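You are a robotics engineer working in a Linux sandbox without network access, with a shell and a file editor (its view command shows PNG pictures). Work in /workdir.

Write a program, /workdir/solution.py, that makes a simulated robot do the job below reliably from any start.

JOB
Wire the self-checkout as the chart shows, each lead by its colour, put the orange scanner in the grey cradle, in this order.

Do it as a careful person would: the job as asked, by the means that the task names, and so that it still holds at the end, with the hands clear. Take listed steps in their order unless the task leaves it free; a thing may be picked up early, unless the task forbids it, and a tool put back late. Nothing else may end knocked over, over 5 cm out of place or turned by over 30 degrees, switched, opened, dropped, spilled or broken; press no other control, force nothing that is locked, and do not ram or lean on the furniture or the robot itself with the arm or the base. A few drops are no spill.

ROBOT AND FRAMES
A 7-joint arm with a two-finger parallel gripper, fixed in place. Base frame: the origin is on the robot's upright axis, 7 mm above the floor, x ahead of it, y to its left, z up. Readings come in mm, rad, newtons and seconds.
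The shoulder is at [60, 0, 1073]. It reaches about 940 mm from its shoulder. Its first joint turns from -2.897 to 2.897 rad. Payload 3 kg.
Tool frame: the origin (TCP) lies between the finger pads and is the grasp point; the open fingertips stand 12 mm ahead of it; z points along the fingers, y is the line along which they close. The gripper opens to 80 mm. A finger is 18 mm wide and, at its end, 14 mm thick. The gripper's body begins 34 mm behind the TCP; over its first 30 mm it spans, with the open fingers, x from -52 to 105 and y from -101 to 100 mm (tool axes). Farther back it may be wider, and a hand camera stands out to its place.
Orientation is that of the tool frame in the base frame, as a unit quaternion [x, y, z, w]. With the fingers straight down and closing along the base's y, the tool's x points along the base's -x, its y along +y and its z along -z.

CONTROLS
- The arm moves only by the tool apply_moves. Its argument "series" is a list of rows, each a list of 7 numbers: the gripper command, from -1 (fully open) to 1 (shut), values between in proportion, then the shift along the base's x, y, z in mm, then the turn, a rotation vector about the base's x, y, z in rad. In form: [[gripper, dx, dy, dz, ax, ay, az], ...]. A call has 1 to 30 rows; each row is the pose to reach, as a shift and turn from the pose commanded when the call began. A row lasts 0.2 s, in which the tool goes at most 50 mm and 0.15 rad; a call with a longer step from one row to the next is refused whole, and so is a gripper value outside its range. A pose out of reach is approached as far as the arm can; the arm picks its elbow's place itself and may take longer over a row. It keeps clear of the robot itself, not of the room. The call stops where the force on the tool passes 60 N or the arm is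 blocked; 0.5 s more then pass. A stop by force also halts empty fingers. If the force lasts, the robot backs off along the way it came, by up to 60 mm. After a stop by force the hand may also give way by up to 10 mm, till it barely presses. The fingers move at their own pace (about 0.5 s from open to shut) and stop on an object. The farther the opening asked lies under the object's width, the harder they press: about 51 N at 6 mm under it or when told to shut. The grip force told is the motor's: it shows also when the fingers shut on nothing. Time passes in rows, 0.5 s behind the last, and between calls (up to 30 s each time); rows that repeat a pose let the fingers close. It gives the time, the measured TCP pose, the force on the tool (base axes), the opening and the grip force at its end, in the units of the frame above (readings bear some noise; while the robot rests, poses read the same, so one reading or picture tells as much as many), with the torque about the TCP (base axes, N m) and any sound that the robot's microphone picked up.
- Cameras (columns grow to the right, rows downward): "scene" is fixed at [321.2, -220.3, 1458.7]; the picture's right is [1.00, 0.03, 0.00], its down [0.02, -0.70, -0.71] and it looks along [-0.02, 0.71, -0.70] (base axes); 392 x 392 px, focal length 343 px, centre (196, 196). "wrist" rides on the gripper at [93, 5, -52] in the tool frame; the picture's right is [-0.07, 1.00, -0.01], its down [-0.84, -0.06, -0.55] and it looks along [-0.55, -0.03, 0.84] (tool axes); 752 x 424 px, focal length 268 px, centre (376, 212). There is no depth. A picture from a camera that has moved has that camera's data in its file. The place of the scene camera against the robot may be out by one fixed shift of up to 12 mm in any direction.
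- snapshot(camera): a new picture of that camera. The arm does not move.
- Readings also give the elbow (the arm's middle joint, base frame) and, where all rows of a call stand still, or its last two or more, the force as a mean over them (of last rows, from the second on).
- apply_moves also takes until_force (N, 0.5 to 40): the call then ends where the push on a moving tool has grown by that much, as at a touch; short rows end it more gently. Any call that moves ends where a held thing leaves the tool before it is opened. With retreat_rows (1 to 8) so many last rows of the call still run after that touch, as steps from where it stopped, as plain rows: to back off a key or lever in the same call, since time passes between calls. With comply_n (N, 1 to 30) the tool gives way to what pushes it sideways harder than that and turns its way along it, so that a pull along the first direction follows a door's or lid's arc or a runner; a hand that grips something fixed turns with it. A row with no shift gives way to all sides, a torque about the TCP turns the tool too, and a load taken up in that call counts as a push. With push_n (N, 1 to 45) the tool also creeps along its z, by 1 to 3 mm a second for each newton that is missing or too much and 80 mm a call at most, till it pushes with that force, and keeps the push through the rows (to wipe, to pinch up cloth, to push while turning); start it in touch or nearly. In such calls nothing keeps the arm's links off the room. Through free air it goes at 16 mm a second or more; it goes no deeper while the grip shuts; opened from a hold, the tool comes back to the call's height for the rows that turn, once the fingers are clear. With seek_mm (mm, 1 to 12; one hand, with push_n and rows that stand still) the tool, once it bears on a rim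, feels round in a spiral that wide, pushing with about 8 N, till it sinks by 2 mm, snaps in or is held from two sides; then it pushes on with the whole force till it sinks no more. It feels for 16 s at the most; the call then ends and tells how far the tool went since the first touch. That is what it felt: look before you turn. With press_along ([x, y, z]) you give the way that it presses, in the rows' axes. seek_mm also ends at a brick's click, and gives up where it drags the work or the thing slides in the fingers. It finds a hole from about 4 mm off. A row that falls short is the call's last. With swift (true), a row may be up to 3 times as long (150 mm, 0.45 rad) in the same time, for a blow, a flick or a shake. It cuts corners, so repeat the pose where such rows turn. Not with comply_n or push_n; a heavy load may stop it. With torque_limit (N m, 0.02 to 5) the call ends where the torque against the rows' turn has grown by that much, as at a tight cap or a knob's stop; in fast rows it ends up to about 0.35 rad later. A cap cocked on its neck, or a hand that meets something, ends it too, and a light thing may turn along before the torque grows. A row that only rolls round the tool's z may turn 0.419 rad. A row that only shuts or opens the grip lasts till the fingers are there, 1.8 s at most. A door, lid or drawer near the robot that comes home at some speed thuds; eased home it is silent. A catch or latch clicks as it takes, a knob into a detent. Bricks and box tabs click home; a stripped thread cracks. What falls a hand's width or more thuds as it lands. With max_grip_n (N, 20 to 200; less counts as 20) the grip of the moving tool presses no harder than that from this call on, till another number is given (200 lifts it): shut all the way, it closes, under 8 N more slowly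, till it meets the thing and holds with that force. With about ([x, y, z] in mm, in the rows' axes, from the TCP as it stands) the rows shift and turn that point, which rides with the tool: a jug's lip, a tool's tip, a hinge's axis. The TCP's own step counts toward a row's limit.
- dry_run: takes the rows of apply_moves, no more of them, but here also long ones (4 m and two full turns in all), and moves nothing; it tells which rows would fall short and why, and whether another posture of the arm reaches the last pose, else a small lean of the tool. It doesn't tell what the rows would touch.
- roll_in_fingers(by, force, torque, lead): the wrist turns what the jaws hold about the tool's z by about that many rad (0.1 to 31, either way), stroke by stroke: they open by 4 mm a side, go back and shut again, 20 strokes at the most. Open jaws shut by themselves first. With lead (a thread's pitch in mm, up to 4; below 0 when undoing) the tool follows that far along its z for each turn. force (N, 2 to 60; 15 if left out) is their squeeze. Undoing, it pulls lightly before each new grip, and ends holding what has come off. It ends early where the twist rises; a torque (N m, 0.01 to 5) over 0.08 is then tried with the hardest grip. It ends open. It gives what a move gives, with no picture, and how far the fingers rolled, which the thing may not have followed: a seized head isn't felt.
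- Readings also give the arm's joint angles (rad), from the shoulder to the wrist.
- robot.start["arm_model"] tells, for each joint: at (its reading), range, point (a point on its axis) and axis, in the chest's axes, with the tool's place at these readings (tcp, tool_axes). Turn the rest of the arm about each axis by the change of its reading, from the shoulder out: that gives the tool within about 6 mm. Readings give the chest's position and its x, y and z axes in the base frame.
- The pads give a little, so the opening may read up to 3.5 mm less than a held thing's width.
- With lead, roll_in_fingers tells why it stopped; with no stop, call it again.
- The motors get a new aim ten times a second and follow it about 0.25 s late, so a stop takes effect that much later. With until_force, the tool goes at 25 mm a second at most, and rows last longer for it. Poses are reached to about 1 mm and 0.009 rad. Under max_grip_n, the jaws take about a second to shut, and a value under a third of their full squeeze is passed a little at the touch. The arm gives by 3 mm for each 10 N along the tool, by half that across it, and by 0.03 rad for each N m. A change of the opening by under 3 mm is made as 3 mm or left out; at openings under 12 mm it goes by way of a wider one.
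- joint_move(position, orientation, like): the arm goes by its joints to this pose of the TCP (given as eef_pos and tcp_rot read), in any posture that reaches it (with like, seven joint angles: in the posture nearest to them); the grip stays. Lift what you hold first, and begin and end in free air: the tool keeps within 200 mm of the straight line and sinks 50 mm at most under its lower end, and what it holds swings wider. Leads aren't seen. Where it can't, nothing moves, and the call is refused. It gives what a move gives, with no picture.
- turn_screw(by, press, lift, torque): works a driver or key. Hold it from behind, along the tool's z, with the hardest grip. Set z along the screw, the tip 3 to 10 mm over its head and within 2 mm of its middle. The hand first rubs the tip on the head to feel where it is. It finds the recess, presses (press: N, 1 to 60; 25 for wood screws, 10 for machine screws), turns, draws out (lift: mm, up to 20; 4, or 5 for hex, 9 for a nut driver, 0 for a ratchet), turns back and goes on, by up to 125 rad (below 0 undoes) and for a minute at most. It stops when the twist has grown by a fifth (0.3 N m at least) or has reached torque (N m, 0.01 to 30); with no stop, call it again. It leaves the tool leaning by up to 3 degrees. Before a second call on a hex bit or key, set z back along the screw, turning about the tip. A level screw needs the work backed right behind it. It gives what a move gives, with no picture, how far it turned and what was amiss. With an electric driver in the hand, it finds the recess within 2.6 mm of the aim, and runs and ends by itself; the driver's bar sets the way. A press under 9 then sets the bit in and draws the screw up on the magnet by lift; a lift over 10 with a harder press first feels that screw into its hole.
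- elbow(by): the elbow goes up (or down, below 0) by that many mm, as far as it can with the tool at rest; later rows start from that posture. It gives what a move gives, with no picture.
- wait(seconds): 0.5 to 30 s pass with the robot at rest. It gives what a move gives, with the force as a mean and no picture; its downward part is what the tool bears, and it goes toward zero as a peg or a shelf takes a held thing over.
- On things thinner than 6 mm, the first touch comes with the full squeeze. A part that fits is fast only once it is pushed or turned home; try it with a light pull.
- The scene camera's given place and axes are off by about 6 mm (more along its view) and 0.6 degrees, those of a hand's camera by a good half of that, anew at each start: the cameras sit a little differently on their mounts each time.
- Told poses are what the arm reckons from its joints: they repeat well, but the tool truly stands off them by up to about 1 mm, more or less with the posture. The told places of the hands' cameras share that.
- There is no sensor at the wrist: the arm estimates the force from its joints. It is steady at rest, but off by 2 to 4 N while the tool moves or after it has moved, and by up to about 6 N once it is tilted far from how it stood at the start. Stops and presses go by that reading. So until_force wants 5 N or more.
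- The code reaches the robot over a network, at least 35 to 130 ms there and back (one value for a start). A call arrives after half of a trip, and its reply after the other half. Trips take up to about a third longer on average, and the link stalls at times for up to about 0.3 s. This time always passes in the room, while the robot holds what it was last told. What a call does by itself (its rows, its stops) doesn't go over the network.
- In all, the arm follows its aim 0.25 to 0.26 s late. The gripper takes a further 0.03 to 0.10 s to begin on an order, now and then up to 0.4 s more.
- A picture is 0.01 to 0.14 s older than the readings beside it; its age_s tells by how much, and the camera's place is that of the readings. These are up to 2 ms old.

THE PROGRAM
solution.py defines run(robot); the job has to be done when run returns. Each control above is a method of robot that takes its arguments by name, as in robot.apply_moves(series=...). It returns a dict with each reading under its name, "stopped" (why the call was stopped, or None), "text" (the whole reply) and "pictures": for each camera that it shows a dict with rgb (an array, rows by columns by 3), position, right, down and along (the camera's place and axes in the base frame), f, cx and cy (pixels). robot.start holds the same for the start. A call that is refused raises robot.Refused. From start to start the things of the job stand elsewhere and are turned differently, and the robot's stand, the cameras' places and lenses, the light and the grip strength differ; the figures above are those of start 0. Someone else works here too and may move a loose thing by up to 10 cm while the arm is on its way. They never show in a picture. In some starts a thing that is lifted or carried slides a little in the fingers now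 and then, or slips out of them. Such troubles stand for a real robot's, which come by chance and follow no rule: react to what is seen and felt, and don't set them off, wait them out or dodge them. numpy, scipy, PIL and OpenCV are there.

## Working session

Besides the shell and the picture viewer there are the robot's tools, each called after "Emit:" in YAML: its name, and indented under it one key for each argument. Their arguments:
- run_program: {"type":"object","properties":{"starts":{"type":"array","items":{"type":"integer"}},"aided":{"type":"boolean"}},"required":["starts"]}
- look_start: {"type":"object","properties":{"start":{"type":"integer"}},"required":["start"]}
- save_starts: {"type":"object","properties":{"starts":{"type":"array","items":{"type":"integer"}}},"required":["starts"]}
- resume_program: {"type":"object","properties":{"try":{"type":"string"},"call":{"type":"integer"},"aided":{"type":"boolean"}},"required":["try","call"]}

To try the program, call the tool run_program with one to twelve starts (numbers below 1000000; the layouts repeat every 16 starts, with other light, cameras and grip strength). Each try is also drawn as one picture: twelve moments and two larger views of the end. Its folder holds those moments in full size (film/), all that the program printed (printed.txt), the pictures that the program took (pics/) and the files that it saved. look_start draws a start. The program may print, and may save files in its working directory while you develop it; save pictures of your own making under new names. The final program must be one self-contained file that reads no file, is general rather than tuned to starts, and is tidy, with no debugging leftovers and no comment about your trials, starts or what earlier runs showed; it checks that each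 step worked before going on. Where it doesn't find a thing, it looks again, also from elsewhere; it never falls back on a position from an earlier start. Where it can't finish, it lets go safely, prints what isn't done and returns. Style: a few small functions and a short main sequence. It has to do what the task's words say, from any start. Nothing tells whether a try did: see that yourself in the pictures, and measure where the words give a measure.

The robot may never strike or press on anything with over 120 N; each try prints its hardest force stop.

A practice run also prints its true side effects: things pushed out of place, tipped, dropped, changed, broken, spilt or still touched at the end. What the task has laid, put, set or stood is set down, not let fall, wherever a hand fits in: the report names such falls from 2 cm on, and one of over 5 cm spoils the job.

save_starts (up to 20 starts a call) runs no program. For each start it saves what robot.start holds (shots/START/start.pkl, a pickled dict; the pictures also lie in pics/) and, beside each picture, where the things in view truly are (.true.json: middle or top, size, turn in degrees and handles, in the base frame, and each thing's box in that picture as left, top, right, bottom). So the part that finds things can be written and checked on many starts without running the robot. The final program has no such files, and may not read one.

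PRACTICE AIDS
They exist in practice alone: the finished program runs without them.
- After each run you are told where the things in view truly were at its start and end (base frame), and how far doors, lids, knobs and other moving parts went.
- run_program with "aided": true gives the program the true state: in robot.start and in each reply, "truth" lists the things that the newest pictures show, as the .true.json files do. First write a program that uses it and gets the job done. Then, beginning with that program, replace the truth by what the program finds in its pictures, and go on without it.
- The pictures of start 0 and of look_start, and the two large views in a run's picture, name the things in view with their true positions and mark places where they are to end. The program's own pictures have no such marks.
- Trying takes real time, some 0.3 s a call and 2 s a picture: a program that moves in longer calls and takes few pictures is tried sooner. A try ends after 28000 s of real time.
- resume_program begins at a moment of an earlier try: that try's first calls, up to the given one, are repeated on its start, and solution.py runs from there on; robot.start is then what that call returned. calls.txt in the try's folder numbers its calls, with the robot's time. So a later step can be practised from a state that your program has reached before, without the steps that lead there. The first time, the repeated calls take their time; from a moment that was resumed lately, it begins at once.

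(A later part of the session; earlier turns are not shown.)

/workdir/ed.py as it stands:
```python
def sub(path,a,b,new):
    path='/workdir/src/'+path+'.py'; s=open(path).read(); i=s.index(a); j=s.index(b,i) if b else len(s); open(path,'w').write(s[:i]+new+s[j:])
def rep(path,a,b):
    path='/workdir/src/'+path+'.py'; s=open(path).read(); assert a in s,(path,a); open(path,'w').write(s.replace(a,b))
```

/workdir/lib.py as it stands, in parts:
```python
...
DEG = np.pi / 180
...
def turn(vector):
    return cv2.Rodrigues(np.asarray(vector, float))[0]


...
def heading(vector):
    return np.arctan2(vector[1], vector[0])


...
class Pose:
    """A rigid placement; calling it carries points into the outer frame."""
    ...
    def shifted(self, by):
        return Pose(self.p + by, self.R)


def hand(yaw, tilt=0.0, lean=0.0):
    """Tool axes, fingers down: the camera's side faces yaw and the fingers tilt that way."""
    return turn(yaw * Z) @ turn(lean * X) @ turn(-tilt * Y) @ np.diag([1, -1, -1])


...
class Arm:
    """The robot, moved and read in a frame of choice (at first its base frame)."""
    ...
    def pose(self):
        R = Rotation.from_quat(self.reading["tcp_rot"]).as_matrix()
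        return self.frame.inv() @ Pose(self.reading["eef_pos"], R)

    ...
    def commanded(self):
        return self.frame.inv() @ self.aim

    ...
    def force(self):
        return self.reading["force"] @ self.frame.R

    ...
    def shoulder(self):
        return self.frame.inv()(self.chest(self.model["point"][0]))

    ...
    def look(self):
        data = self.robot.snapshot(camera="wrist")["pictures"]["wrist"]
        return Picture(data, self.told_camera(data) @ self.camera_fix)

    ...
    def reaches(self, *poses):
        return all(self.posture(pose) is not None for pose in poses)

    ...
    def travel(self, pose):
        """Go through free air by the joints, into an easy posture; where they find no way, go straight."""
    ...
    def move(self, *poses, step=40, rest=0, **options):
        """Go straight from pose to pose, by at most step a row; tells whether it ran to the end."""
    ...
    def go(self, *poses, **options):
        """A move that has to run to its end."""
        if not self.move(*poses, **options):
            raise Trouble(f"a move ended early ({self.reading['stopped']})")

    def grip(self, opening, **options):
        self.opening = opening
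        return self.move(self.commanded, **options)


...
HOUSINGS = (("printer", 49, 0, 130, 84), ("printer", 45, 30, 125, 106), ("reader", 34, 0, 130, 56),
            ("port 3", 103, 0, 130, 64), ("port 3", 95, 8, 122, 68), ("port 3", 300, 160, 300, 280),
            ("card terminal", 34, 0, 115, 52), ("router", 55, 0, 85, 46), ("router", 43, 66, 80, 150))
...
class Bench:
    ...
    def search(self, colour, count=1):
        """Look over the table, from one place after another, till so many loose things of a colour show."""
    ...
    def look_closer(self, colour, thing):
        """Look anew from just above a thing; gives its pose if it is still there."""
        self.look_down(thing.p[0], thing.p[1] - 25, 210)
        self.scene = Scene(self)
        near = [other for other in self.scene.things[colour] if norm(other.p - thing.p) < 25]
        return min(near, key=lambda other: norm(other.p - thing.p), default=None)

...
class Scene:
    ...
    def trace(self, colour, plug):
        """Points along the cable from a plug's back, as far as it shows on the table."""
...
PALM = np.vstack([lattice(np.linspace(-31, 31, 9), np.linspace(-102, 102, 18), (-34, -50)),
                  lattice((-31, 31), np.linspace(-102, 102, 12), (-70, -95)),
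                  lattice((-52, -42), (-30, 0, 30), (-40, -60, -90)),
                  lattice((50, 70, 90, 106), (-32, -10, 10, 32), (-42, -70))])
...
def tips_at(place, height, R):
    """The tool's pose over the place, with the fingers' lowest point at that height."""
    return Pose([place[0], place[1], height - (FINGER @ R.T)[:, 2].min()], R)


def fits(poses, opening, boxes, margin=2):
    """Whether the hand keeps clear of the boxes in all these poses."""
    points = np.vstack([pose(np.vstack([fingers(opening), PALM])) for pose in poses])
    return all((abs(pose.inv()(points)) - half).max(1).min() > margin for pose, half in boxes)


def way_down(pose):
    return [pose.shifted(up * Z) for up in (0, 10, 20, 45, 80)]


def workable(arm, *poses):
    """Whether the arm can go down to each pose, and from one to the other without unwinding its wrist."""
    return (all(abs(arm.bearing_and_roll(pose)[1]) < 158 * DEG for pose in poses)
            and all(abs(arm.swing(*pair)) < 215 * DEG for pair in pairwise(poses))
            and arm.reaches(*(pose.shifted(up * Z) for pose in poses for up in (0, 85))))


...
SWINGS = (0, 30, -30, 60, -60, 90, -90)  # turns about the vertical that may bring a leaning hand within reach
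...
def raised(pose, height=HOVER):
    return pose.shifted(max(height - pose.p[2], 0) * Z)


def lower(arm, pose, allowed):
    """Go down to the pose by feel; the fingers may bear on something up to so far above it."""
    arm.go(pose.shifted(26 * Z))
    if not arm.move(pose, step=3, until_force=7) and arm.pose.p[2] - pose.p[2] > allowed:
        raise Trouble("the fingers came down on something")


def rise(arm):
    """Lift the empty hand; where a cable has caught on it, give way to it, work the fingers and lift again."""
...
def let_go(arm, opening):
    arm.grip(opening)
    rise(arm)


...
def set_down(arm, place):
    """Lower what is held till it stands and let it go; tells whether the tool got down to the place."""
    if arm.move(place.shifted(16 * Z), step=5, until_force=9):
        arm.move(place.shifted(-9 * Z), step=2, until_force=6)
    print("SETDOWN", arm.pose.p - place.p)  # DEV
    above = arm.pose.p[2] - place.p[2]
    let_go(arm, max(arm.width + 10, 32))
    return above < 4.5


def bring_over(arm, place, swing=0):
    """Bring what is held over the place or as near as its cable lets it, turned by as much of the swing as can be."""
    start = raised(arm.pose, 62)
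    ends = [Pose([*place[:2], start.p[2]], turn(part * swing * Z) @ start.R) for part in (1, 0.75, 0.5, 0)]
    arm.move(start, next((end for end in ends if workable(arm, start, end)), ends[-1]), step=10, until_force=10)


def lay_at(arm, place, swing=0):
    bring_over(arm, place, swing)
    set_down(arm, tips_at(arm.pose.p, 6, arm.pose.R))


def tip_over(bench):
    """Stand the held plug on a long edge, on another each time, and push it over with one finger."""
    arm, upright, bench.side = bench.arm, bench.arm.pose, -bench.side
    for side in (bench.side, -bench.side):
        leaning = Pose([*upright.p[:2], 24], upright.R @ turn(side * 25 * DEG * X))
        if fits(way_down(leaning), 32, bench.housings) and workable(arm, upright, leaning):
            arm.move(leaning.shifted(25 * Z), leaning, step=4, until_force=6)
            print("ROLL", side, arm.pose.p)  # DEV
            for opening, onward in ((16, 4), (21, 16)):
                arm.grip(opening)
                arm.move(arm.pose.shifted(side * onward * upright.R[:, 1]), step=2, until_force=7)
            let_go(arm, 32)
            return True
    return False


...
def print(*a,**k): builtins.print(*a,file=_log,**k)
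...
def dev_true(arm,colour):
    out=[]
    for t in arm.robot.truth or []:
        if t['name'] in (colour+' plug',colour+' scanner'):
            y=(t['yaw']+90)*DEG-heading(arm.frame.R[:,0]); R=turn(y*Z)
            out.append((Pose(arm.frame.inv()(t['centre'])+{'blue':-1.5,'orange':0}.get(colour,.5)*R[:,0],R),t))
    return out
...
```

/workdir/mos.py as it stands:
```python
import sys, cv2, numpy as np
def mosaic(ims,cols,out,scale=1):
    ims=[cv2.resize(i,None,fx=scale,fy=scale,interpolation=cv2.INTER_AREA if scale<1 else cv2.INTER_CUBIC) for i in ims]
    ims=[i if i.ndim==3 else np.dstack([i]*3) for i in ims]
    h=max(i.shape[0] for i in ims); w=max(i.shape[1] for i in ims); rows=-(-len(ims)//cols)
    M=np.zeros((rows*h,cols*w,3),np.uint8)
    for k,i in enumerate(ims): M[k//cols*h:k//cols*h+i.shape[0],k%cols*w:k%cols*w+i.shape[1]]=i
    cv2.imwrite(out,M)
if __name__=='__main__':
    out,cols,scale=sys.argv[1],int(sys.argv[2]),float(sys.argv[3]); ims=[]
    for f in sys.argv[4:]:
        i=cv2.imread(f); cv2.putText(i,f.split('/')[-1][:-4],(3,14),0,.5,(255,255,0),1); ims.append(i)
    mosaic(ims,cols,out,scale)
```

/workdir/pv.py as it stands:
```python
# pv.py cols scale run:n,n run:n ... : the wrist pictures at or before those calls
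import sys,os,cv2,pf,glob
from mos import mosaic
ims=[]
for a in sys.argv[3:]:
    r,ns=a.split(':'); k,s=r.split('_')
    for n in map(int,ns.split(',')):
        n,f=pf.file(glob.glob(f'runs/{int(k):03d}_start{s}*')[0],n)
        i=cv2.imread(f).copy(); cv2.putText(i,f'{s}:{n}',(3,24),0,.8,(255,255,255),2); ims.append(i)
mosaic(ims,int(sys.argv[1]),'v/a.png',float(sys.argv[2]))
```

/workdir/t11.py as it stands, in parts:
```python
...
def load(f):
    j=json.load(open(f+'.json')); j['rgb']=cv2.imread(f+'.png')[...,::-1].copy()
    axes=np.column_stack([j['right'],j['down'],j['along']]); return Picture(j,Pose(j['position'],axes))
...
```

View /workdir/v/a.png

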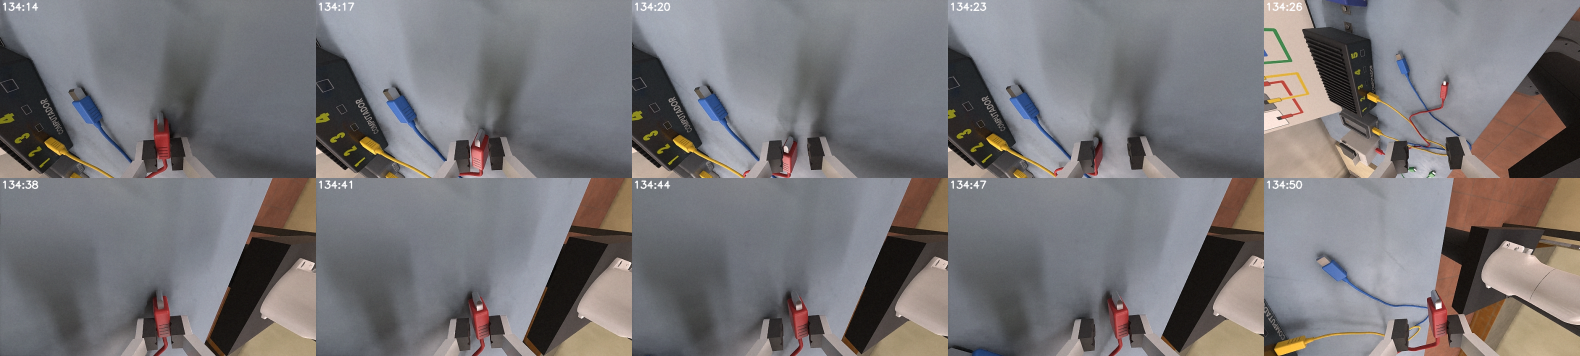

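```bash
cd /workdir && sed -i 's/ bring_over(arm,\[90,-190\]);//; s/lower(arm,g,2); arm.grip(0); print/lower(arm,g,2); arm.grip(0,max_grip_n=20); print/; s/for side in (1,-1):/for side in (1,-1,1):/; s/arm.move(leaning.shifted(25 \* Z), leaning/arm.move(leaning.shifted(6 * Z), leaning/; s/    take(11); upright=arm.pose/    take(11); upright=arm.pose\n    if not 10<arm.width<13: let_go(arm,32); break/' resume.txt
```

```text
(no output)
```

Emit:
resume_program:
  try: "045_start134"
  call: 373
  aided: true

```text
start 134: the program ran to its end; ended at 844 s after 73 calls; force stops 0; side effects: none; picture: runs/075_start134/film.png
truly, at the start (base frame, mm): red lead middle [456.0, -209.0, 750.0]; red plug middle [443.0, -57.0, 752.0], turned -5.0 degrees; red plug middle [498.0, -62.0, 752.0], turned -6.0 degrees; yellow lead middle [466.0, 295.0, 749.0]; yellow plug middle [505.0, 133.0, 752.0], turned -132.0 degrees; yellow plug middle [553.0, 194.0, 752.0], turned -176.0 degrees; green lead middle [415.0, 137.0, 750.0]; green plug middle [403.0, -30.0, 752.0], turned 164.0 degrees; green plug middle [400.0, 13.0, 752.0], turned 172.0 degrees; blue lead middle [474.0, -290.0, 751.0]; blue plug middle [545.0, -179.0, 755.0], turned -17.0 degrees; blue plug middle [571.0, -162.0, 753.0], turned -26.0 degrees; orange scanner middle [585.0, -30.0, 759.0], turned -163.0 degrees; grey cradle top [691.0, 207.0, 792.0], turned -91.0 degrees
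truly, at the end (base frame, mm): red lead middle [456.0, 201.0, 757.0]; red plug middle [612.0, 352.0, 776.0], turned -90.0 degrees; red plug middle [384.0, 6.0, 755.0], turned 33.0 degrees; yellow lead middle [471.0, 165.0, 762.0]; yellow plug middle [607.0, 49.0, 776.0], turned -93.0 degrees; yellow plug middle [610.0, 208.0, 776.0], turned -91.0 degrees; green lead middle [439.0, 522.0, 749.0]; green plug middle [377.0, 352.0, 752.0], turned 168.0 degrees; green plug middle [459.0, 409.0, 752.0], turned 143.0 degrees; blue lead middle [415.0, 122.0, 750.0]; blue plug middle [528.0, 267.0, 754.0], turned -56.0 degrees; blue plug middle [532.0, -63.0, 753.0], turned -151.0 degrees; grey cradle top [691.0, 207.0, 792.0], turned -91.0 degrees
RESULT 3 False
```

```bash
cd /workdir && grep -vE "^ +(#|scene|~END)" runs/075*/log.txt | sed 's/array//g' | cut -c1-130; python3 pv.py 5 0.42 75_134:$(grep -E "^(leaned|moved|laid)" runs/075*/log.txt | awk '{print $2}' | paste -sd,)
```

```text
W 11.4
leaned 13 W 11.4 [   7. -210.   24.] [(([   9., -204.,   11.]), 90, ([22.]))]
moved 16 W 16.5 [   8. -214.   24.] [(([   9., -208.,    9.]), 90, ([18.]))]
moved 19 W 20.9 [  11. -222.   24.] [(([   8., -216.,    9.]), 90, ([18.]))]
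moved 22 W 27.7 [  12. -229.   23.] [(([   9., -220.,    9.]), 90, ([19.]))]
laid 25 W 31.9 [  12. -229.  170.] [(([   9., -219.,    9.]), 90, ([18.]))]
W 11.4
leaned 36 W 11.4 [   6. -219.   24.] [(([   8., -226.,   11.]), 90, ([21.]))]
moved 39 W 16.5 [   5. -215.   24.] [(([   7., -222.,    9.]), 90, ([18.]))]
moved 42 W 21.6 [   3. -207.   24.] [(([   7., -221.,    9.]), 90, ([18.]))]
moved 45 W 28.4 [   2. -199.   24.] [(([   7., -221.,    9.]), 90, ([18.]))]
laid 48 W 32.3 [   2. -199.  170.] [(([   7., -221.,    9.]), 90, ([18.]))]
W 11.4
leaned 59 W 11.4 [   3. -222.   24.] [(([   6., -222.,    9.]), 90, ([18.]))]
moved 62 W 16.5 [   4. -225.   23.] [(([   6., -226.,    9.]), 90, ([18.]))]
moved 65 W 21.6 [   5. -233.   23.] [(([   6., -233.,    9.]), 90, ([18.]))]
moved 68 W 28.6 [   6. -241.   23.] [(([   5., -240.,    9.]), 90, ([18.]))]
laid 71 W 32.6 [   6. -241.  170.] [(([   5., -240.,    9.]), 90, ([18.]))]
RESULT 3 False 843.6
```

View /workdir/v/a.png

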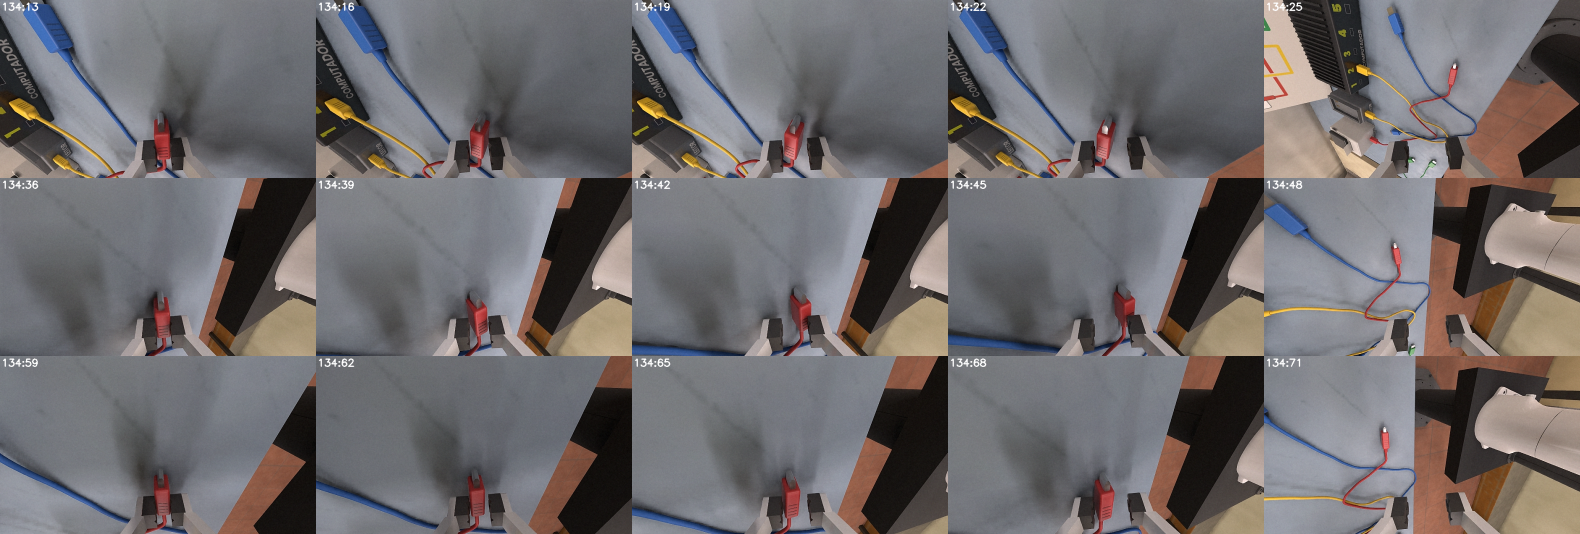

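```bash
cd /workdir && cat > resume.txt <<'EOF'
dict(run='045_start134',code='''
C='red'
def T(tag):
    arm.look(); print(tag,arm.robot.n,arm.pose.p.round(1),arm.force.round(),[(p.p.round(),t['tilt'],np.diff(t['foot_top_z'])) for p,t in dev_true(arm,C) if p.p[0]>-200])
arm.grip(32,max_grip_n=200); rise(arm)
for side,at in ((1,3),(-1,3),(1,5)):
    sc=b.search(C,1); plug=b.look_closer(C,sc.things[C][0]); cable=b.scene.trace(C,plug); yaw=heading(cable[at-2]-cable[at+2])
    g=tips_at(cable[at],0,hand(yaw)); arm.grip(0); arm.travel(raised(g)); arm.go(g.shifted(22*Z)); arm.move(g.shifted(-2*Z),step=1,until_force=6); T('down')
    for k in range(3):
        arm.move(arm.commanded.shifted(side*3*g.R[:,1]),step=0.5); T('moved')
    rise(arm); T('laid')
''',**{'in':'013'})
EOF
```

```text
(no output)
```

Emit:
resume_program:
  try: "045_start134"
  call: 373
  aided: true

```text
start 134: the program ran to its end; ended at 823 s after 55 calls; force stops 0; side effects: none; picture: runs/076_start134/film.png
truly, at the start (base frame, mm): red lead middle [456.0, -209.0, 750.0]; red plug middle [443.0, -57.0, 752.0], turned -5.0 degrees; red plug middle [498.0, -62.0, 752.0], turned -6.0 degrees; yellow lead middle [466.0, 295.0, 749.0]; yellow plug middle [505.0, 133.0, 752.0], turned -132.0 degrees; yellow plug middle [553.0, 194.0, 752.0], turned -176.0 degrees; green lead middle [415.0, 137.0, 750.0]; green plug middle [403.0, -30.0, 752.0], turned 164.0 degrees; green plug middle [400.0, 13.0, 752.0], turned 172.0 degrees; blue lead middle [474.0, -290.0, 751.0]; blue plug middle [545.0, -179.0, 755.0], turned -17.0 degrees; blue plug middle [571.0, -162.0, 753.0], turned -26.0 degrees; orange scanner middle [585.0, -30.0, 759.0], turned -163.0 degrees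; grey cradle top [691.0, 207.0, 792.0], turned -91.0 degrees
truly, at the end (base frame, mm): red lead middle [461.0, 203.0, 759.0]; red plug middle [612.0, 352.0, 776.0], turned -90.0 degrees; red plug middle [416.0, 6.0, 755.0], turned 52.0 degrees; yellow lead middle [472.0, 167.0, 763.0]; yellow plug middle [607.0, 49.0, 776.0], turned -93.0 degrees; yellow plug middle [610.0, 208.0, 776.0], turned -91.0 degrees; green lead middle [439.0, 522.0, 749.0]; green plug middle [377.0, 352.0, 752.0], turned 168.0 degrees; green plug middle [459.0, 409.0, 752.0], turned 143.0 degrees; blue lead middle [410.0, 124.0, 750.0]; blue plug middle [528.0, 267.0, 754.0], turned -56.0 degrees; blue plug middle [529.0, -56.0, 753.0], turned -145.0 degrees; grey cradle top [691.0, 207.0, 792.0], turned -91.0 degrees
RESULT 3 False
```

```bash
cd /workdir && r=$(ls -d runs/* | tail -1); echo $r; grep -vE "^ +(#|scene|~END)" $r/log.txt | sed 's/array//g' | cut -c1-130
```

```text
runs/076_start134
down 11 [ -33.  -216.6   16.6] [-1. -1.  1.] [(([   8., -208.,   14.]), 110, ([35.]))]
moved 13 [ -34.  -219.6   16. ] [0. 0. 2.] [(([   7., -210.,   15.]), 115, ([37.]))]
moved 15 [ -33.9 -222.9   16.4] [-0. -2.  0.] [(([   7., -213.,   14.]), 113, ([36.]))]
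moved 17 [ -34.3 -226.2   16.5] [ 0. -0.  0.] [(([   7., -218.,   14.]), 113, ([36.]))]
laid 19 [ -34.8 -226.7  169.1] [-0.  0. -4.] [(([   8., -218.,    9.]), 90, ([18.]))]
down 28 [ -34.8 -223.9   16.5] [-1.  1.  1.] [(([   7., -218.,   14.]), 113, ([36.]))]
moved 30 [ -34.3 -221.3   16.3] [-2.  0.  2.] [(([   7., -217.,   14.]), 114, ([37.]))]
moved 32 [ -33.7 -218.3   16.4] [-2. -1.  1.] [(([   8., -214.,   14.]), 113, ([36.]))]
moved 34 [ -32.7 -214.9   16.3] [-1. -2.  2.] [(([   9., -211.,   14.]), 114, ([37.]))]
laid 36 [ -32.8 -215.3  169. ] [ 0. -1. -0.] [(([  10., -208.,    9.]), 90, ([18.]))]
down 45 [ -46.8 -208.3   19. ] [-0.  1.  3.] [(([  11., -207.,   10.]), 96, ([23.]))]
moved 47 [ -47.9 -210.7   18.6] [1. 2. 3.] [(([  10., -207.,   11.]), 96, ([23.]))]
moved 49 [ -50.  -213.5   18.5] [1. 2. 3.] [(([   7., -207.,   11.]), 97, ([24.]))]
moved 51 [ -51.3 -215.9   18.5] [1. 3. 2.] [(([   5., -208.,   11.]), 97, ([24.]))]
laid 53 [ -51.8 -216.2  169.1] [-1.  0. -1.] [(([   4., -208.,    9.]), 90, ([18.]))]
RESULT 3 False 822.6
```

```bash
cd /workdir && cat > resume.txt <<'EOF'
dict(run='045_start134',code='''
C='red'
def T(tag):
    arm.look(); print(tag,arm.robot.n,'W',arm.width,[(p.p.round(),t['tilt'],np.diff(t['foot_top_z'])) for p,t in dev_true(arm,C) if p.p[1]<-30])
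def take(h):
    sc=b.search(C,1); plug=b.look_closer(C,sc.things[C][0]); yaw=heading(plug.R[:,0])
    g=next(g for g in (tips_at(plug(-5*X),h,hand(yaw+s)) for s in (0,np.pi)) if workable(arm,g)); arm.grip(32); arm.travel(raised(g)); lower(arm,g,2); arm.grip(0,max_grip_n=20); print('W',arm.width)
arm.grip(32,max_grip_n=200); rise(arm)
for side,L in ((1,110),(1,110)):
    take(1.2)
    if arm.width>14: let_go(arm,32); break
    bring_over(arm,[90,-190]); up=arm.pose
    for swing in SWINGS:
        turns = [hand(heading(up.R[:, 0]) + swing * DEG, lean=side * lean * DEG) for lean in (0, 25, 50, L)]
        poses = [Pose([up.p[0], -190, max(16 - (PALM @ R.T)[:, 2].min(), 70)], R) for R in turns]
        if fits(poses, 50, b.housings) and arm.reaches(*poses): break
    else: print('none',side,L); lay_at(arm,up.p); continue
    print('LEAN',side,L,swing,heading(up.R[:,0])/DEG,arm.move(*poses,step=10,until_force=10)); T('leaned')
    for _ in range(10): arm.robot.wait(seconds=30)
    arm.move(*poses[::-1],up,step=10,until_force=10); arm.move(Pose([*up.p[:2],32],up.R@turn(side*25*DEG*X)),step=4,until_force=6); T('low'); let_go(arm,36); T('laid')
''',**{'in':'013'})
EOF
```

```text
(no output)
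```

Emit:
resume_program:
  try: "045_start134"
  call: 373
  aided: true

```text
start 134: the program ran to its end; ended at 1446 s after 61 calls; force stops 0; side effects: none; picture: runs/077_start134/film.png
truly, at the start (base frame, mm): red lead middle [456.0, -209.0, 750.0]; red plug middle [443.0, -57.0, 752.0], turned -5.0 degrees; red plug middle [498.0, -62.0, 752.0], turned -6.0 degrees; yellow lead middle [466.0, 295.0, 749.0]; yellow plug middle [505.0, 133.0, 752.0], turned -132.0 degrees; yellow plug middle [553.0, 194.0, 752.0], turned -176.0 degrees; green lead middle [415.0, 137.0, 750.0]; green plug middle [403.0, -30.0, 752.0], turned 164.0 degrees; green plug middle [400.0, 13.0, 752.0], turned 172.0 degrees; blue lead middle [474.0, -290.0, 751.0]; blue plug middle [545.0, -179.0, 755.0], turned -17.0 degrees; blue plug middle [571.0, -162.0, 753.0], turned -26.0 degrees; orange scanner middle [585.0, -30.0, 759.0], turned -163.0 degrees; grey cradle top [691.0, 207.0, 792.0], turned -91.0 degrees
truly, at the end (base frame, mm): red lead middle [498.0, 156.0, 758.0]; red plug middle [612.0, 352.0, 776.0], turned -89.0 degrees; red plug middle [447.0, -80.0, 756.0], turned 58.0 degrees; yellow lead middle [469.0, 157.0, 760.0]; yellow plug middle [607.0, 49.0, 776.0], turned -93.0 degrees; yellow plug middle [610.0, 208.0, 776.0], turned -90.0 degrees; green lead middle [439.0, 522.0, 749.0]; green plug middle [377.0, 352.0, 752.0], turned 168.0 degrees; green plug middle [459.0, 409.0, 752.0], turned 143.0 degrees; blue lead middle [445.0, 109.0, 751.0]; blue plug middle [561.0, 254.0, 755.0], turned -10.0 degrees; blue plug middle [532.0, -63.0, 753.0], turned -151.0 degrees; grey cradle top [691.0, 207.0, 792.0], turned -91.0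 degrees
RESULT 3 False
```

```bash
cd /workdir && r=$(ls -d runs/* | tail -1); echo $r; grep -vE "^ +(#|scene|~END)" $r/log.txt | sed 's/array//g' | cut -c1-130
```

```text
runs/077_start134
W 11.7
LEAN 1 110 -90 14.541860027535035 True
leaned 14 W 11.7 [(([  95., -193.,  146.]), 90, ([17.]))]
low 28 W 11.7 [(([  94., -188.,   28.]), 89, ([22.]))]
laid 31 W 35.6 [(([  70., -163.,    9.]), 91, ([19.]))]
W 11.7
LEAN 1 110 -30 -25.671077619881014 True
leaned 43 W 11.7 [(([  96., -192.,  146.]), 90, ([17.]))]
low 56 W 11.7 [(([  97., -191.,   28.]), 91, ([22.]))]
laid 59 W 35.6 [(([  90., -176.,   10.]), 93, ([21.]))]
RESULT 3 False 1446.2
```

```bash
cd /workdir && cat > resume.txt <<'EOF'
dict(run='045_start134',code='''
C='red'
def T(tag):
    arm.look(); print(tag,arm.robot.n,'W',arm.width,arm.pose.p.round(),[(p.p.round(),t['tilt'],np.diff(t['foot_top_z'])) for p,t in dev_true(arm,C) if p.p[1]<-30])
def take(h):
    sc=b.search(C,1); plug=b.look_closer(C,sc.things[C][0]); yaw=heading(plug.R[:,0])
    g=next(g for g in (tips_at(plug.p,h,hand(yaw+s)) for s in (0,np.pi)) if workable(arm,g)); arm.grip(32); arm.travel(raised(g)); lower(arm,g,2); arm.grip(0,max_grip_n=20); print('W',arm.width)
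arm.grip(32,max_grip_n=200); rise(arm)
for sides in ((1,-1),(-1,1)):
    take(1.2)
    w,up=arm.width,arm.pose; let_go(arm,32)
    if w>14: break
    for tilt,side in product((52,45,38),sides):
        yaw=heading(up.R[:,0])+side*90*DEG
        poses=[Pose([*up.p[:2],z],hand(yaw,t*DEG))@Pose([9,0,-12]) for t,z in ((tilt,12),(10,20),(-28,9.5))]
        if fits(way_down(poses[0])+poses,70,b.housings) and workable(arm,*poses): break
    else: print('none'); continue
    print('ROLL',tilt,side); arm.grip(70); arm.travel(raised(poses[0])); lower(arm,poses[0],3); T('down'); arm.grip(0); T('shut')
    arm.move(*poses[1:],step=4,until_force=9); T('low'); arm.grip(70); T('open'); rise(arm); T('laid')
''',**{'in':'013'})
EOF
```

```text
(no output)
```

Emit:
resume_program:
  try: "045_start134"
  call: 373
  aided: true

```text
start 134: the program ran to its end; ended at 788 s after 26 calls; force stops 0; side effects: none; picture: runs/078_start134/film.png
truly, at the start (base frame, mm): red lead middle [456.0, -209.0, 750.0]; red plug middle [443.0, -57.0, 752.0], turned -5.0 degrees; red plug middle [498.0, -62.0, 752.0], turned -6.0 degrees; yellow lead middle [466.0, 295.0, 749.0]; yellow plug middle [505.0, 133.0, 752.0], turned -132.0 degrees; yellow plug middle [553.0, 194.0, 752.0], turned -176.0 degrees; green lead middle [415.0, 137.0, 750.0]; green plug middle [403.0, -30.0, 752.0], turned 164.0 degrees; green plug middle [400.0, 13.0, 752.0], turned 172.0 degrees; blue lead middle [474.0, -290.0, 751.0]; blue plug middle [545.0, -179.0, 755.0], turned -17.0 degrees; blue plug middle [571.0, -162.0, 753.0], turned -26.0 degrees; orange scanner middle [585.0, -30.0, 759.0], turned -163.0 degrees; grey cradle top [691.0, 207.0, 792.0], turned -91.0 degrees
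truly, at the end (base frame, mm): red lead middle [460.0, 202.0, 757.0]; red plug middle [612.0, 352.0, 776.0], turned -90.0 degrees; red plug middle [418.0, 2.0, 755.0], turned 91.0 degrees; yellow lead middle [475.0, 169.0, 763.0]; yellow plug middle [607.0, 48.0, 776.0], turned -93.0 degrees; yellow plug middle [610.0, 208.0, 776.0], turned -91.0 degrees; green lead middle [439.0, 522.0, 749.0]; green plug middle [377.0, 352.0, 752.0], turned 168.0 degrees; green plug middle [459.0, 409.0, 752.0], turned 143.0 degrees; blue lead middle [415.0, 122.0, 750.0]; blue plug middle [528.0, 267.0, 754.0], turned -56.0 degrees; blue plug middle [532.0, -63.0, 753.0], turned -151.0 degrees; grey cradle top [691.0, 207.0, 792.0], turned -91.0 degrees
RESULT 3 False
```

```bash
cd /workdir && r=$(ls -d runs/* | tail -1); echo $r; grep -vE "^ +(#|scene|~END)" $r/log.txt | sed 's/array//g' | cut -c1-130;  python3 pv.py 5 0.42 78_134:$(grep -E "^(down|shut|low|open|laid)" $r/log.txt | awk '{print $2}' | paste -sd,)
```

```text
runs/078_start134
W 11.7
none
W 11.7
none
RESULT 3 False 787.7Traceback (most recent call last):
  File "/workdir/pv.py", line 7, in <module>
    for n in map(int,ns.split(',')):
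             ~~~^^^^^^^^^^^^^^^^^^^
ValueError: invalid literal for int() with base 10: ''
```

View /workdir/v/a.png

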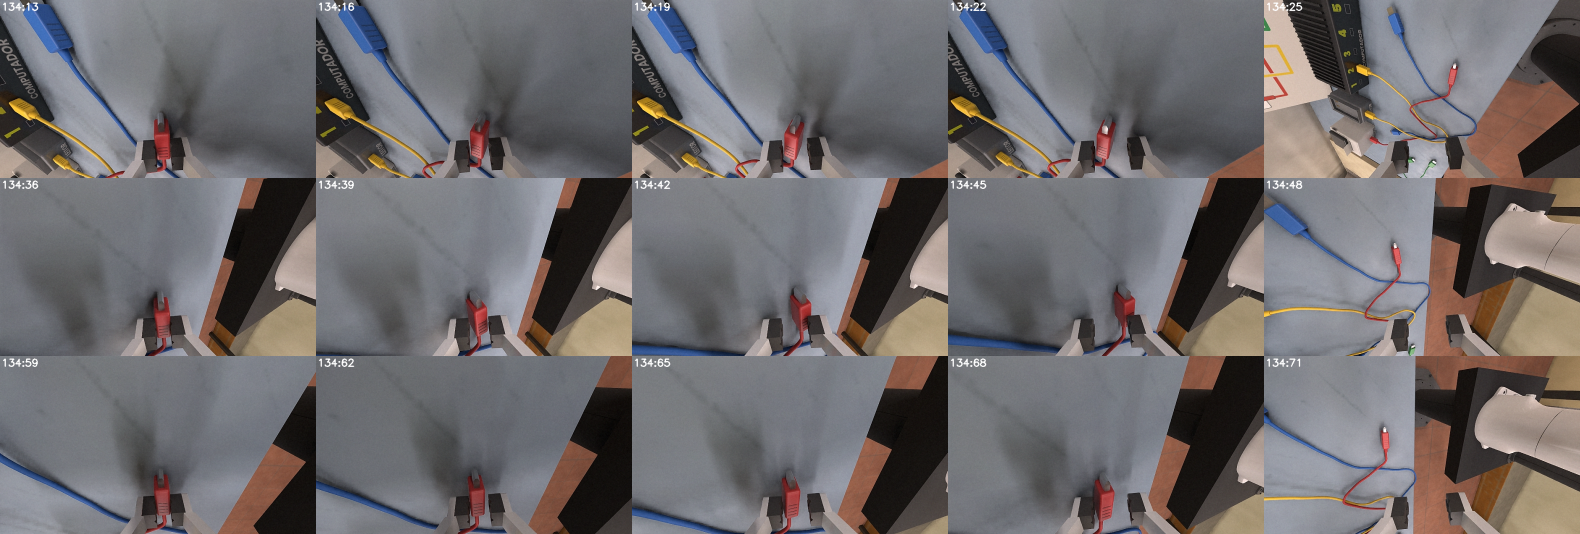

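```bash
cd /workdir && cat > t30.py <<'EOF'
import os,pickle,glob,sys
from lib import *
class R:
    Refused=Exception
def mkarm(run):
    cal=pickle.load(open(run+'/cal.pkl','rb')); r=R(); r.start=cal[8]; arm=Arm(r); arm.frame=Pose(cal[0],cal[1]); S=cal[4]
    H=[(Pose([S[name][0],(front+back)/2,0]),np.array([half,(back-front)/2,top])) for name,half,front,back,top in HOUSINGS]
    return arm,H
if __name__=='__main__':
  for run in ['runs/045_start134','runs/057_start141','runs/057_start129','runs/057_start131','runs/057_start136']:
    arm,H=mkarm(run); print(run,arm.shoulder.round())
    for x in (-200,0,200):
        out=[]
        for yaw in range(-180,180,30):
            ok=0
            for tilt in (52,42):
                poses=[Pose([x,-170,z],hand(yaw*DEG,t*DEG))@Pose([9,0,-12]) for t,z in ((tilt,12),(10,20),(-28,9.5))]
                if fits(way_down(poses[0])+poses,70,H) and workable(arm,*poses): ok=tilt; break
            out.append(ok)
        print('  ',x,out)
EOF
python3 t30.py
```

```text
runs/045_start134 [  14. -564.  327.]
   -200 [0, 52, 52, 0, 0, 52, 52, 52, 52, 0, 0, 0]
   0 [52, 52, 0, 0, 52, 52, 52, 52, 42, 0, 0, 0]
   200 [52, 52, 0, 0, 52, 52, 52, 0, 0, 0, 0, 52]
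runs/057_start141 [ 126. -705.  335.]
   -200 [0, 52, 52, 42, 42, 42, 52, 52, 52, 52, 0, 0]
   0 [52, 52, 52, 52, 52, 52, 52, 52, 52, 0, 0, 0]
   200 [52, 52, 52, 52, 52, 52, 52, 52, 0, 0, 0, 0]
runs/057_start129 [ -54. -598.  334.]
   -200 [52, 52, 52, 0, 0, 52, 52, 52, 52, 0, 0, 0]
   0 [52, 52, 0, 0, 52, 52, 52, 52, 0, 0, 0, 0]
   200 [52, 52, 0, 52, 52, 52, 52, 0, 0, 0, 0, 52]
runs/057_start131 [  11. -710.  330.]
   -200 [52, 52, 52, 52, 52, 52, 52, 52, 52, 0, 0, 0]
   0 [52, 52, 52, 52, 52, 52, 52, 52, 0, 0, 0, 0]
   200 [52, 52, 52, 52, 52, 52, 52, 52, 0, 0, 0, 52]
runs/057_start136 [ 127. -729.  331.]
   -200 [0, 52, 52, 42, 0, 42, 52, 52, 52, 52, 0, 0]
   0 [52, 52, 52, 52, 52, 52, 52, 52, 52, 0, 0, 0]
   200 [52, 52, 52, 52, 52, 52, 52, 52, 0, 0, 0, 0]
```

```bash
cd /workdir && python3 - <<'EOF'
s=open('resume.txt').read()
s=s.replace('''for sides in ((1,-1),(-1,1)):
''','''take(1.2); lay_at(arm,[0,-160],50*DEG); T('laid')
for sides in ((1,-1),(-1,1)):
''')
open('resume.txt','w').write(s)
EOF
```

```text
(no output)
```

Emit:
resume_program:
  try: "045_start134"
  call: 373
  aided: true

```text
start 134: the program ran to its end; ended at 794 s after 27 calls; force stops 0; side effects: none; picture: runs/079_start134/film.png
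truly, at the start (base frame, mm): red lead middle [456.0, -209.0, 750.0]; red plug middle [443.0, -57.0, 752.0], turned -5.0 degrees; red plug middle [498.0, -62.0, 752.0], turned -6.0 degrees; yellow lead middle [466.0, 295.0, 749.0]; yellow plug middle [505.0, 133.0, 752.0], turned -132.0 degrees; yellow plug middle [553.0, 194.0, 752.0], turned -176.0 degrees; green lead middle [415.0, 137.0, 750.0]; green plug middle [403.0, -30.0, 752.0], turned 164.0 degrees; green plug middle [400.0, 13.0, 752.0], turned 172.0 degrees; blue lead middle [474.0, -290.0, 751.0]; blue plug middle [545.0, -179.0, 755.0], turned -17.0 degrees; blue plug middle [571.0, -162.0, 753.0], turned -26.0 degrees; orange scanner middle [585.0, -30.0, 759.0], turned -163.0 degrees; grey cradle top [691.0, 207.0, 792.0], turned -91.0 degrees
truly, at the end (base frame, mm): red lead middle [470.0, 207.0, 759.0]; red plug middle [612.0, 352.0, 776.0], turned -90.0 degrees; red plug middle [465.0, 9.0, 755.0], turned -154.0 degrees; yellow lead middle [474.0, 167.0, 761.0]; yellow plug middle [607.0, 48.0, 776.0], turned -93.0 degrees; yellow plug middle [610.0, 208.0, 776.0], turned -91.0 degrees; green lead middle [439.0, 522.0, 749.0]; green plug middle [377.0, 352.0, 752.0], turned 168.0 degrees; green plug middle [459.0, 409.0, 752.0], turned 143.0 degrees; blue lead middle [420.0, 126.0, 750.0]; blue plug middle [528.0, 267.0, 754.0], turned -56.0 degrees; blue plug middle [536.0, -52.0, 753.0], turned -160.0 degrees; grey cradle top [691.0, 207.0, 792.0], turned -91.0 degrees; wiring chart middle [917.0, 21.0, 885.0], turned -91.0 degrees
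```

```bash
cd /workdir && r=$(ls -d runs/* | tail -1); echo $r; grep -vE "^ +(#|scene|~END)" $r/log.txt | sed 's/array//g' | cut -c1-130;  python3 pv.py 6 0.36 79_134:$(grep -E "^(down|shut|low|open|laid)" $r/log.txt | awk '{print $2}' | paste -sd,)
```

```text
runs/079_start134
W 11.7
SETDOWN [-0.3  -0.2  -2.23]
laid 17 W 31.7 [  -1. -161.  170.] [(([   2., -158.,    9.]), 90, ([18.]))]
Not done: the fingers came down on something
```

View /workdir/v/a.png

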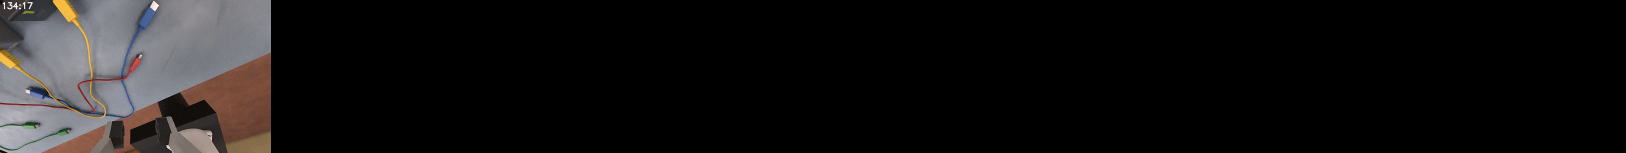

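```bash
cd /workdir && sed -i 's/    take(1.2)$/    take(6)/; s/\[0,-160\],50\*DEG/[30,-190],65*DEG/' resume.txt
```

```text
(no output)
```

Emit:
resume_program:
  try: "045_start134"
  call: 373
  aided: true

```text
start 134: the program ran to its end; ended at 793 s after 27 calls; force stops 1, the hardest at 60 N; side effects: none; picture: runs/080_start134/film.png
truly, at the start (base frame, mm): red lead middle [456.0, -209.0, 750.0]; red plug middle [443.0, -57.0, 752.0], turned -5.0 degrees; red plug middle [498.0, -62.0, 752.0], turned -6.0 degrees; yellow lead middle [466.0, 295.0, 749.0]; yellow plug middle [505.0, 133.0, 752.0], turned -132.0 degrees; yellow plug middle [553.0, 194.0, 752.0], turned -176.0 degrees; green lead middle [415.0, 137.0, 750.0]; green plug middle [403.0, -30.0, 752.0], turned 164.0 degrees; green plug middle [400.0, 13.0, 752.0], turned 172.0 degrees; blue lead middle [474.0, -290.0, 751.0]; blue plug middle [545.0, -179.0, 755.0], turned -17.0 degrees; blue plug middle [571.0, -162.0, 753.0], turned -26.0 degrees; orange scanner middle [585.0, -30.0, 759.0], turned -163.0 degrees; grey cradle top [691.0, 207.0, 792.0], turned -91.0 degrees
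truly, at the end (base frame, mm): red lead middle [534.0, 203.0, 760.0]; red plug middle [612.0, 352.0, 776.0], turned -90.0 degrees; red plug middle [526.0, 46.0, 760.0], turned -58.0 degrees; yellow lead middle [470.0, 159.0, 759.0]; yellow plug middle [607.0, 48.0, 776.0], turned -93.0 degrees; yellow plug middle [610.0, 208.0, 776.0], turned -91.0 degrees; green lead middle [439.0, 522.0, 749.0]; green plug middle [377.0, 352.0, 752.0], turned 168.0 degrees; green plug middle [459.0, 409.0, 752.0], turned 143.0 degrees; blue lead middle [439.0, 110.0, 751.0]; blue plug middle [546.0, 264.0, 755.0], turned -9.0 degrees; blue plug middle [532.0, -63.0, 753.0], turned -151.0 degrees; grey cradle top [691.0, 207.0, 792.0], turned -91.0 degrees; wiring chart middle [917.0, 21.0, 885.0], turned -91.0 degrees
```

```bash
cd /workdir && r=$(ls -d runs/* | tail -1); echo $r; grep -vE "^ +(#|scene|~END)" $r/log.txt | sed 's/array//g' | cut -c1-130;  python3 pv.py 6 0.36 80_134:$(grep -E "^(down|shut|low|open|laid)" $r/log.txt | awk '{print $2}' | paste -sd,)
```

```text
runs/080_start134
W 11.7
SETDOWN [-0.3 -0.  -4.8]
laid 17 W 31.9 [  30. -191.  170.] [(([  29., -192.,  166.]), 90, ([18.]))]
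Not done: the fingers came down on something
```

View /workdir/v/a.png

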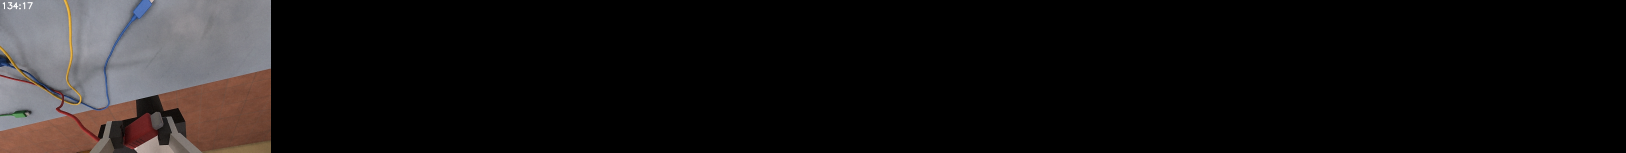

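```bash
cd /workdir && python3 - <<'EOF'
from ed import *
rep('g_act','max(arm.width + 10, 32)','max(arm.width + 10, 50)')
s=open('resume.txt').read()
s=s.replace("take(1.2); lay_at(arm,[30,-190],65*DEG); T('laid')\n",'').replace("045_start134","057_start141").replace("C='red'","C='yellow'").replace("'013'","'3'")
open('resume.txt','w').write(s)
EOF
./mk
```

```text
(no output)
```

Emit:
resume_program:
  try: "072_start141"
  call: 50
  aided: true

```text
start 141: the program ran to its end; ended at 90 s after 12 calls; force stops 0; side effects: none; picture: runs/081_start141/film.png
truly, at the start (base frame, mm): red lead middle [495.0, 313.0, 741.0]; red plug middle [345.0, 346.0, 744.0], turned 67.0 degrees; red plug middle [367.0, 396.0, 744.0], turned 67.0 degrees; yellow lead middle [158.0, 689.0, 740.0]; yellow plug middle [285.0, 596.0, 744.0], turned -132.0 degrees; yellow plug middle [290.0, 634.0, 744.0], turned -130.0 degrees; green lead middle [150.0, 583.0, 740.0]; green plug middle [260.0, 451.0, 744.0], turned -107.0 degrees; green plug middle [243.0, 536.0, 744.0], turned -141.0 degrees; blue lead middle [570.0, 318.0, 743.0]; blue plug middle [471.0, 395.0, 745.0], turned 25.0 degrees; blue plug middle [494.0, 472.0, 745.0], turned 10.0 degrees; orange scanner middle [426.0, 494.0, 751.0], turned 112.0 degrees; grey cradle top [428.0, 752.0, 784.0], turned -49.0 degrees
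truly, at the end (base frame, mm): red lead middle [495.0, 313.0, 741.0]; red plug middle [345.0, 346.0, 744.0], turned 67.0 degrees; red plug middle [367.0, 396.0, 744.0], turned 67.0 degrees; yellow lead middle [158.0, 689.0, 740.0]; yellow plug middle [290.0, 634.0, 744.0], turned -130.0 degrees; green lead middle [150.0, 583.0, 740.0]; green plug middle [260.0, 451.0, 744.0], turned -107.0 degrees; green plug middle [243.0, 536.0, 744.0], turned -141.0 degrees; blue lead middle [570.0, 318.0, 743.0]; blue plug middle [471.0, 395.0, 745.0], turned 25.0 degrees; blue plug middle [494.0, 472.0, 745.0], turned 10.0 degrees; orange scanner middle [288.0, 594.0, 763.0], turned 49.0 degrees; grey cradle top [428.0, 752.0, 784.0], turned -49.0 degrees; wiring chart middle [644.0, 778.0, 867.0], turned -52.0 degrees
```

```bash
cd /workdir && r=$(ls -d runs/* | tail -1); echo $r; grep -vE "^ +(#|scene|~END)" $r/log.txt | sed 's/array//g' | cut -c1-130;  python3 pv.py 5 0.42 81_141:$(grep -E "^(down|shut|low|open|laid)" $r/log.txt | awk '{print $2}' | paste -sd,)
```

```text
runs/081_start141
Not done: the fingers came down on somethingTraceback (most recent call last):
  File "/workdir/pv.py", line 7, in <module>
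    for n in map(int,ns.split(',')):
             ~~~^^^^^^^^^^^^^^^^^^^
ValueError: invalid literal for int() with base 10: ''
```

View /workdir/v/a.png

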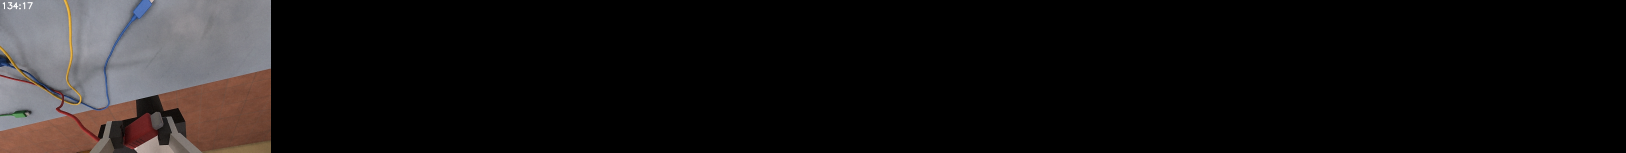

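Emit:
resume_program:
  try: "072_start141"
  call: 238
  aided: true

```text
start 141: the program ran to its end; ended at 610 s after 53 calls; force stops 0; side effects: none; picture: runs/082_start141/film.png
truly, at the start (base frame, mm): red lead middle [495.0, 313.0, 741.0]; red plug middle [345.0, 346.0, 744.0], turned 67.0 degrees; red plug middle [367.0, 396.0, 744.0], turned 67.0 degrees; yellow lead middle [158.0, 689.0, 740.0]; yellow plug middle [285.0, 596.0, 744.0], turned -132.0 degrees; yellow plug middle [290.0, 634.0, 744.0], turned -130.0 degrees; green lead middle [150.0, 583.0, 740.0]; green plug middle [260.0, 451.0, 744.0], turned -107.0 degrees; green plug middle [243.0, 536.0, 744.0], turned -141.0 degrees; blue lead middle [570.0, 318.0, 743.0]; blue plug middle [471.0, 395.0, 745.0], turned 25.0 degrees; blue plug middle [494.0, 472.0, 745.0], turned 10.0 degrees; orange scanner middle [426.0, 494.0, 751.0], turned 112.0 degrees; grey cradle top [428.0, 752.0, 784.0], turned -49.0 degrees
truly, at the end (base frame, mm): red lead middle [501.0, 317.0, 741.0]; red plug middle [354.0, 342.0, 744.0], turned 69.0 degrees; red plug middle [367.0, 397.0, 744.0], turned 66.0 degrees; yellow lead middle [451.0, 347.0, 761.0]; yellow plug middle [542.0, 221.0, 747.0], turned -57.0 degrees; yellow plug middle [471.0, 577.0, 768.0], turned 132.0 degrees; green lead middle [88.0, 693.0, 740.0]; green plug middle [156.0, 570.0, 744.0], turned -115.0 degrees; green plug middle [177.0, 588.0, 744.0], turned -140.0 degrees; blue lead middle [578.0, 323.0, 743.0]; blue plug middle [472.0, 394.0, 745.0], turned 30.0 degrees; blue plug middle [494.0, 471.0, 745.0], turned 12.0 degrees; orange scanner middle [660.0, 33.0, 751.0], turned 41.0 degrees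; grey cradle top [428.0, 752.0, 784.0], turned -49.0 degrees; wiring chart middle [644.0, 778.0, 867.0], turned -52.0 degrees
RESULT 1 False
```

```bash
cd /workdir && r=$(ls -d runs/* | tail -1); echo $r; grep -vE "^ +(#|scene|~END)" $r/log.txt | sed 's/array//g' | cut -c1-130;  python3 pv.py 5 0.42 82_141:$(grep -E "^(down|shut|low|open|laid)" $r/log.txt | awk '{print $2}' | paste -sd,)
```

```text
runs/082_start141
   OFF [-1.44  0.53  0.11] [-0.14 -0.09  0.17]
W 11.4
ROLL 52 1
down 19 W 70.3 [ 289. -176.   26.] [(([ 284., -176.,    9.]), 90, ([18.]))]
shut 21 W 40.4 [ 289. -177.   28.] [(([ 283., -180.,    9.]), 91, ([18.]))]
low 23 W 40.4 [ 270. -173.   21.] [(([ 286., -178.,   12.]), 92, ([19.]))]
open 25 W 70.3 [ 270. -172.   21.] [(([ 284., -191.,    9.]), 90, ([18.]))]
laid 27 W 70.3 [ 268. -172.  170.] [(([ 284., -191.,    9.]), 90, ([18.]))]
W 11.2
ROLL 52 -1
down 43 W 70.3 [ 281. -190.   27.] [(([ 284., -191.,    9.]), 90, ([18.]))]
shut 45 W 40.4 [ 281. -190.   28.] [(([ 283., -195.,    9.]), 92, ([20.]))]
low 47 W 40.4 [ 298. -195.   16.] [(([ 281., -194.,    9.]), 91, ([17.]))]
open 49 W 70.3 [ 298. -195.   16.] [(([ 275., -195.,    9.]), 90, ([18.]))]
laid 51 W 70.3 [ 298. -195.  170.] [(([ 275., -195.,    9.]), 90, ([18.]))]
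RESULT 1 False 609.5
```

```bash
cd /workdir && cat > resume.txt <<'EOF'
dict(run='057_start141',code='''
C='yellow'
def T(tag):
    arm.look(); print(tag,arm.robot.n,'W',arm.width,arm.pose.p.round(),[(p.p.round(),t['tilt'],np.diff(t['foot_top_z'])) for p,t in dev_true(arm,C) if p.p[1]<-30])
arm.grip(32,max_grip_n=200); rise(arm)
for tilt,lean in ((48,10),(48,-10),(-48,10)):
    sc=b.search(C,1); plug=b.look_closer(C,sc.things[C][0]); yaw=heading(plug.R[:,0])+np.pi*(tilt<0)
    g=tips_at(plug(-3*X),5,hand(yaw,-20*DEG))
    if not workable(arm,g): print('none'); continue
    arm.grip(32); arm.travel(raised(g)); lower(arm,g,2); arm.grip(0); print('W',arm.width)
    if arm.width>14: let_go(arm,50); break
    e=Pose([*g.p[:2],34],hand(yaw,abs(tilt)*DEG,lean*DEG))
    print(arm.move(g.shifted(40*Z),e.shifted(30*Z),e,step=4,until_force=7)); T('low')
    for _ in range(3): arm.robot.wait(seconds=30)
    let_go(arm,70); T('laid')
''',**{'in':'3'})
EOF
```

```text
(no output)
```

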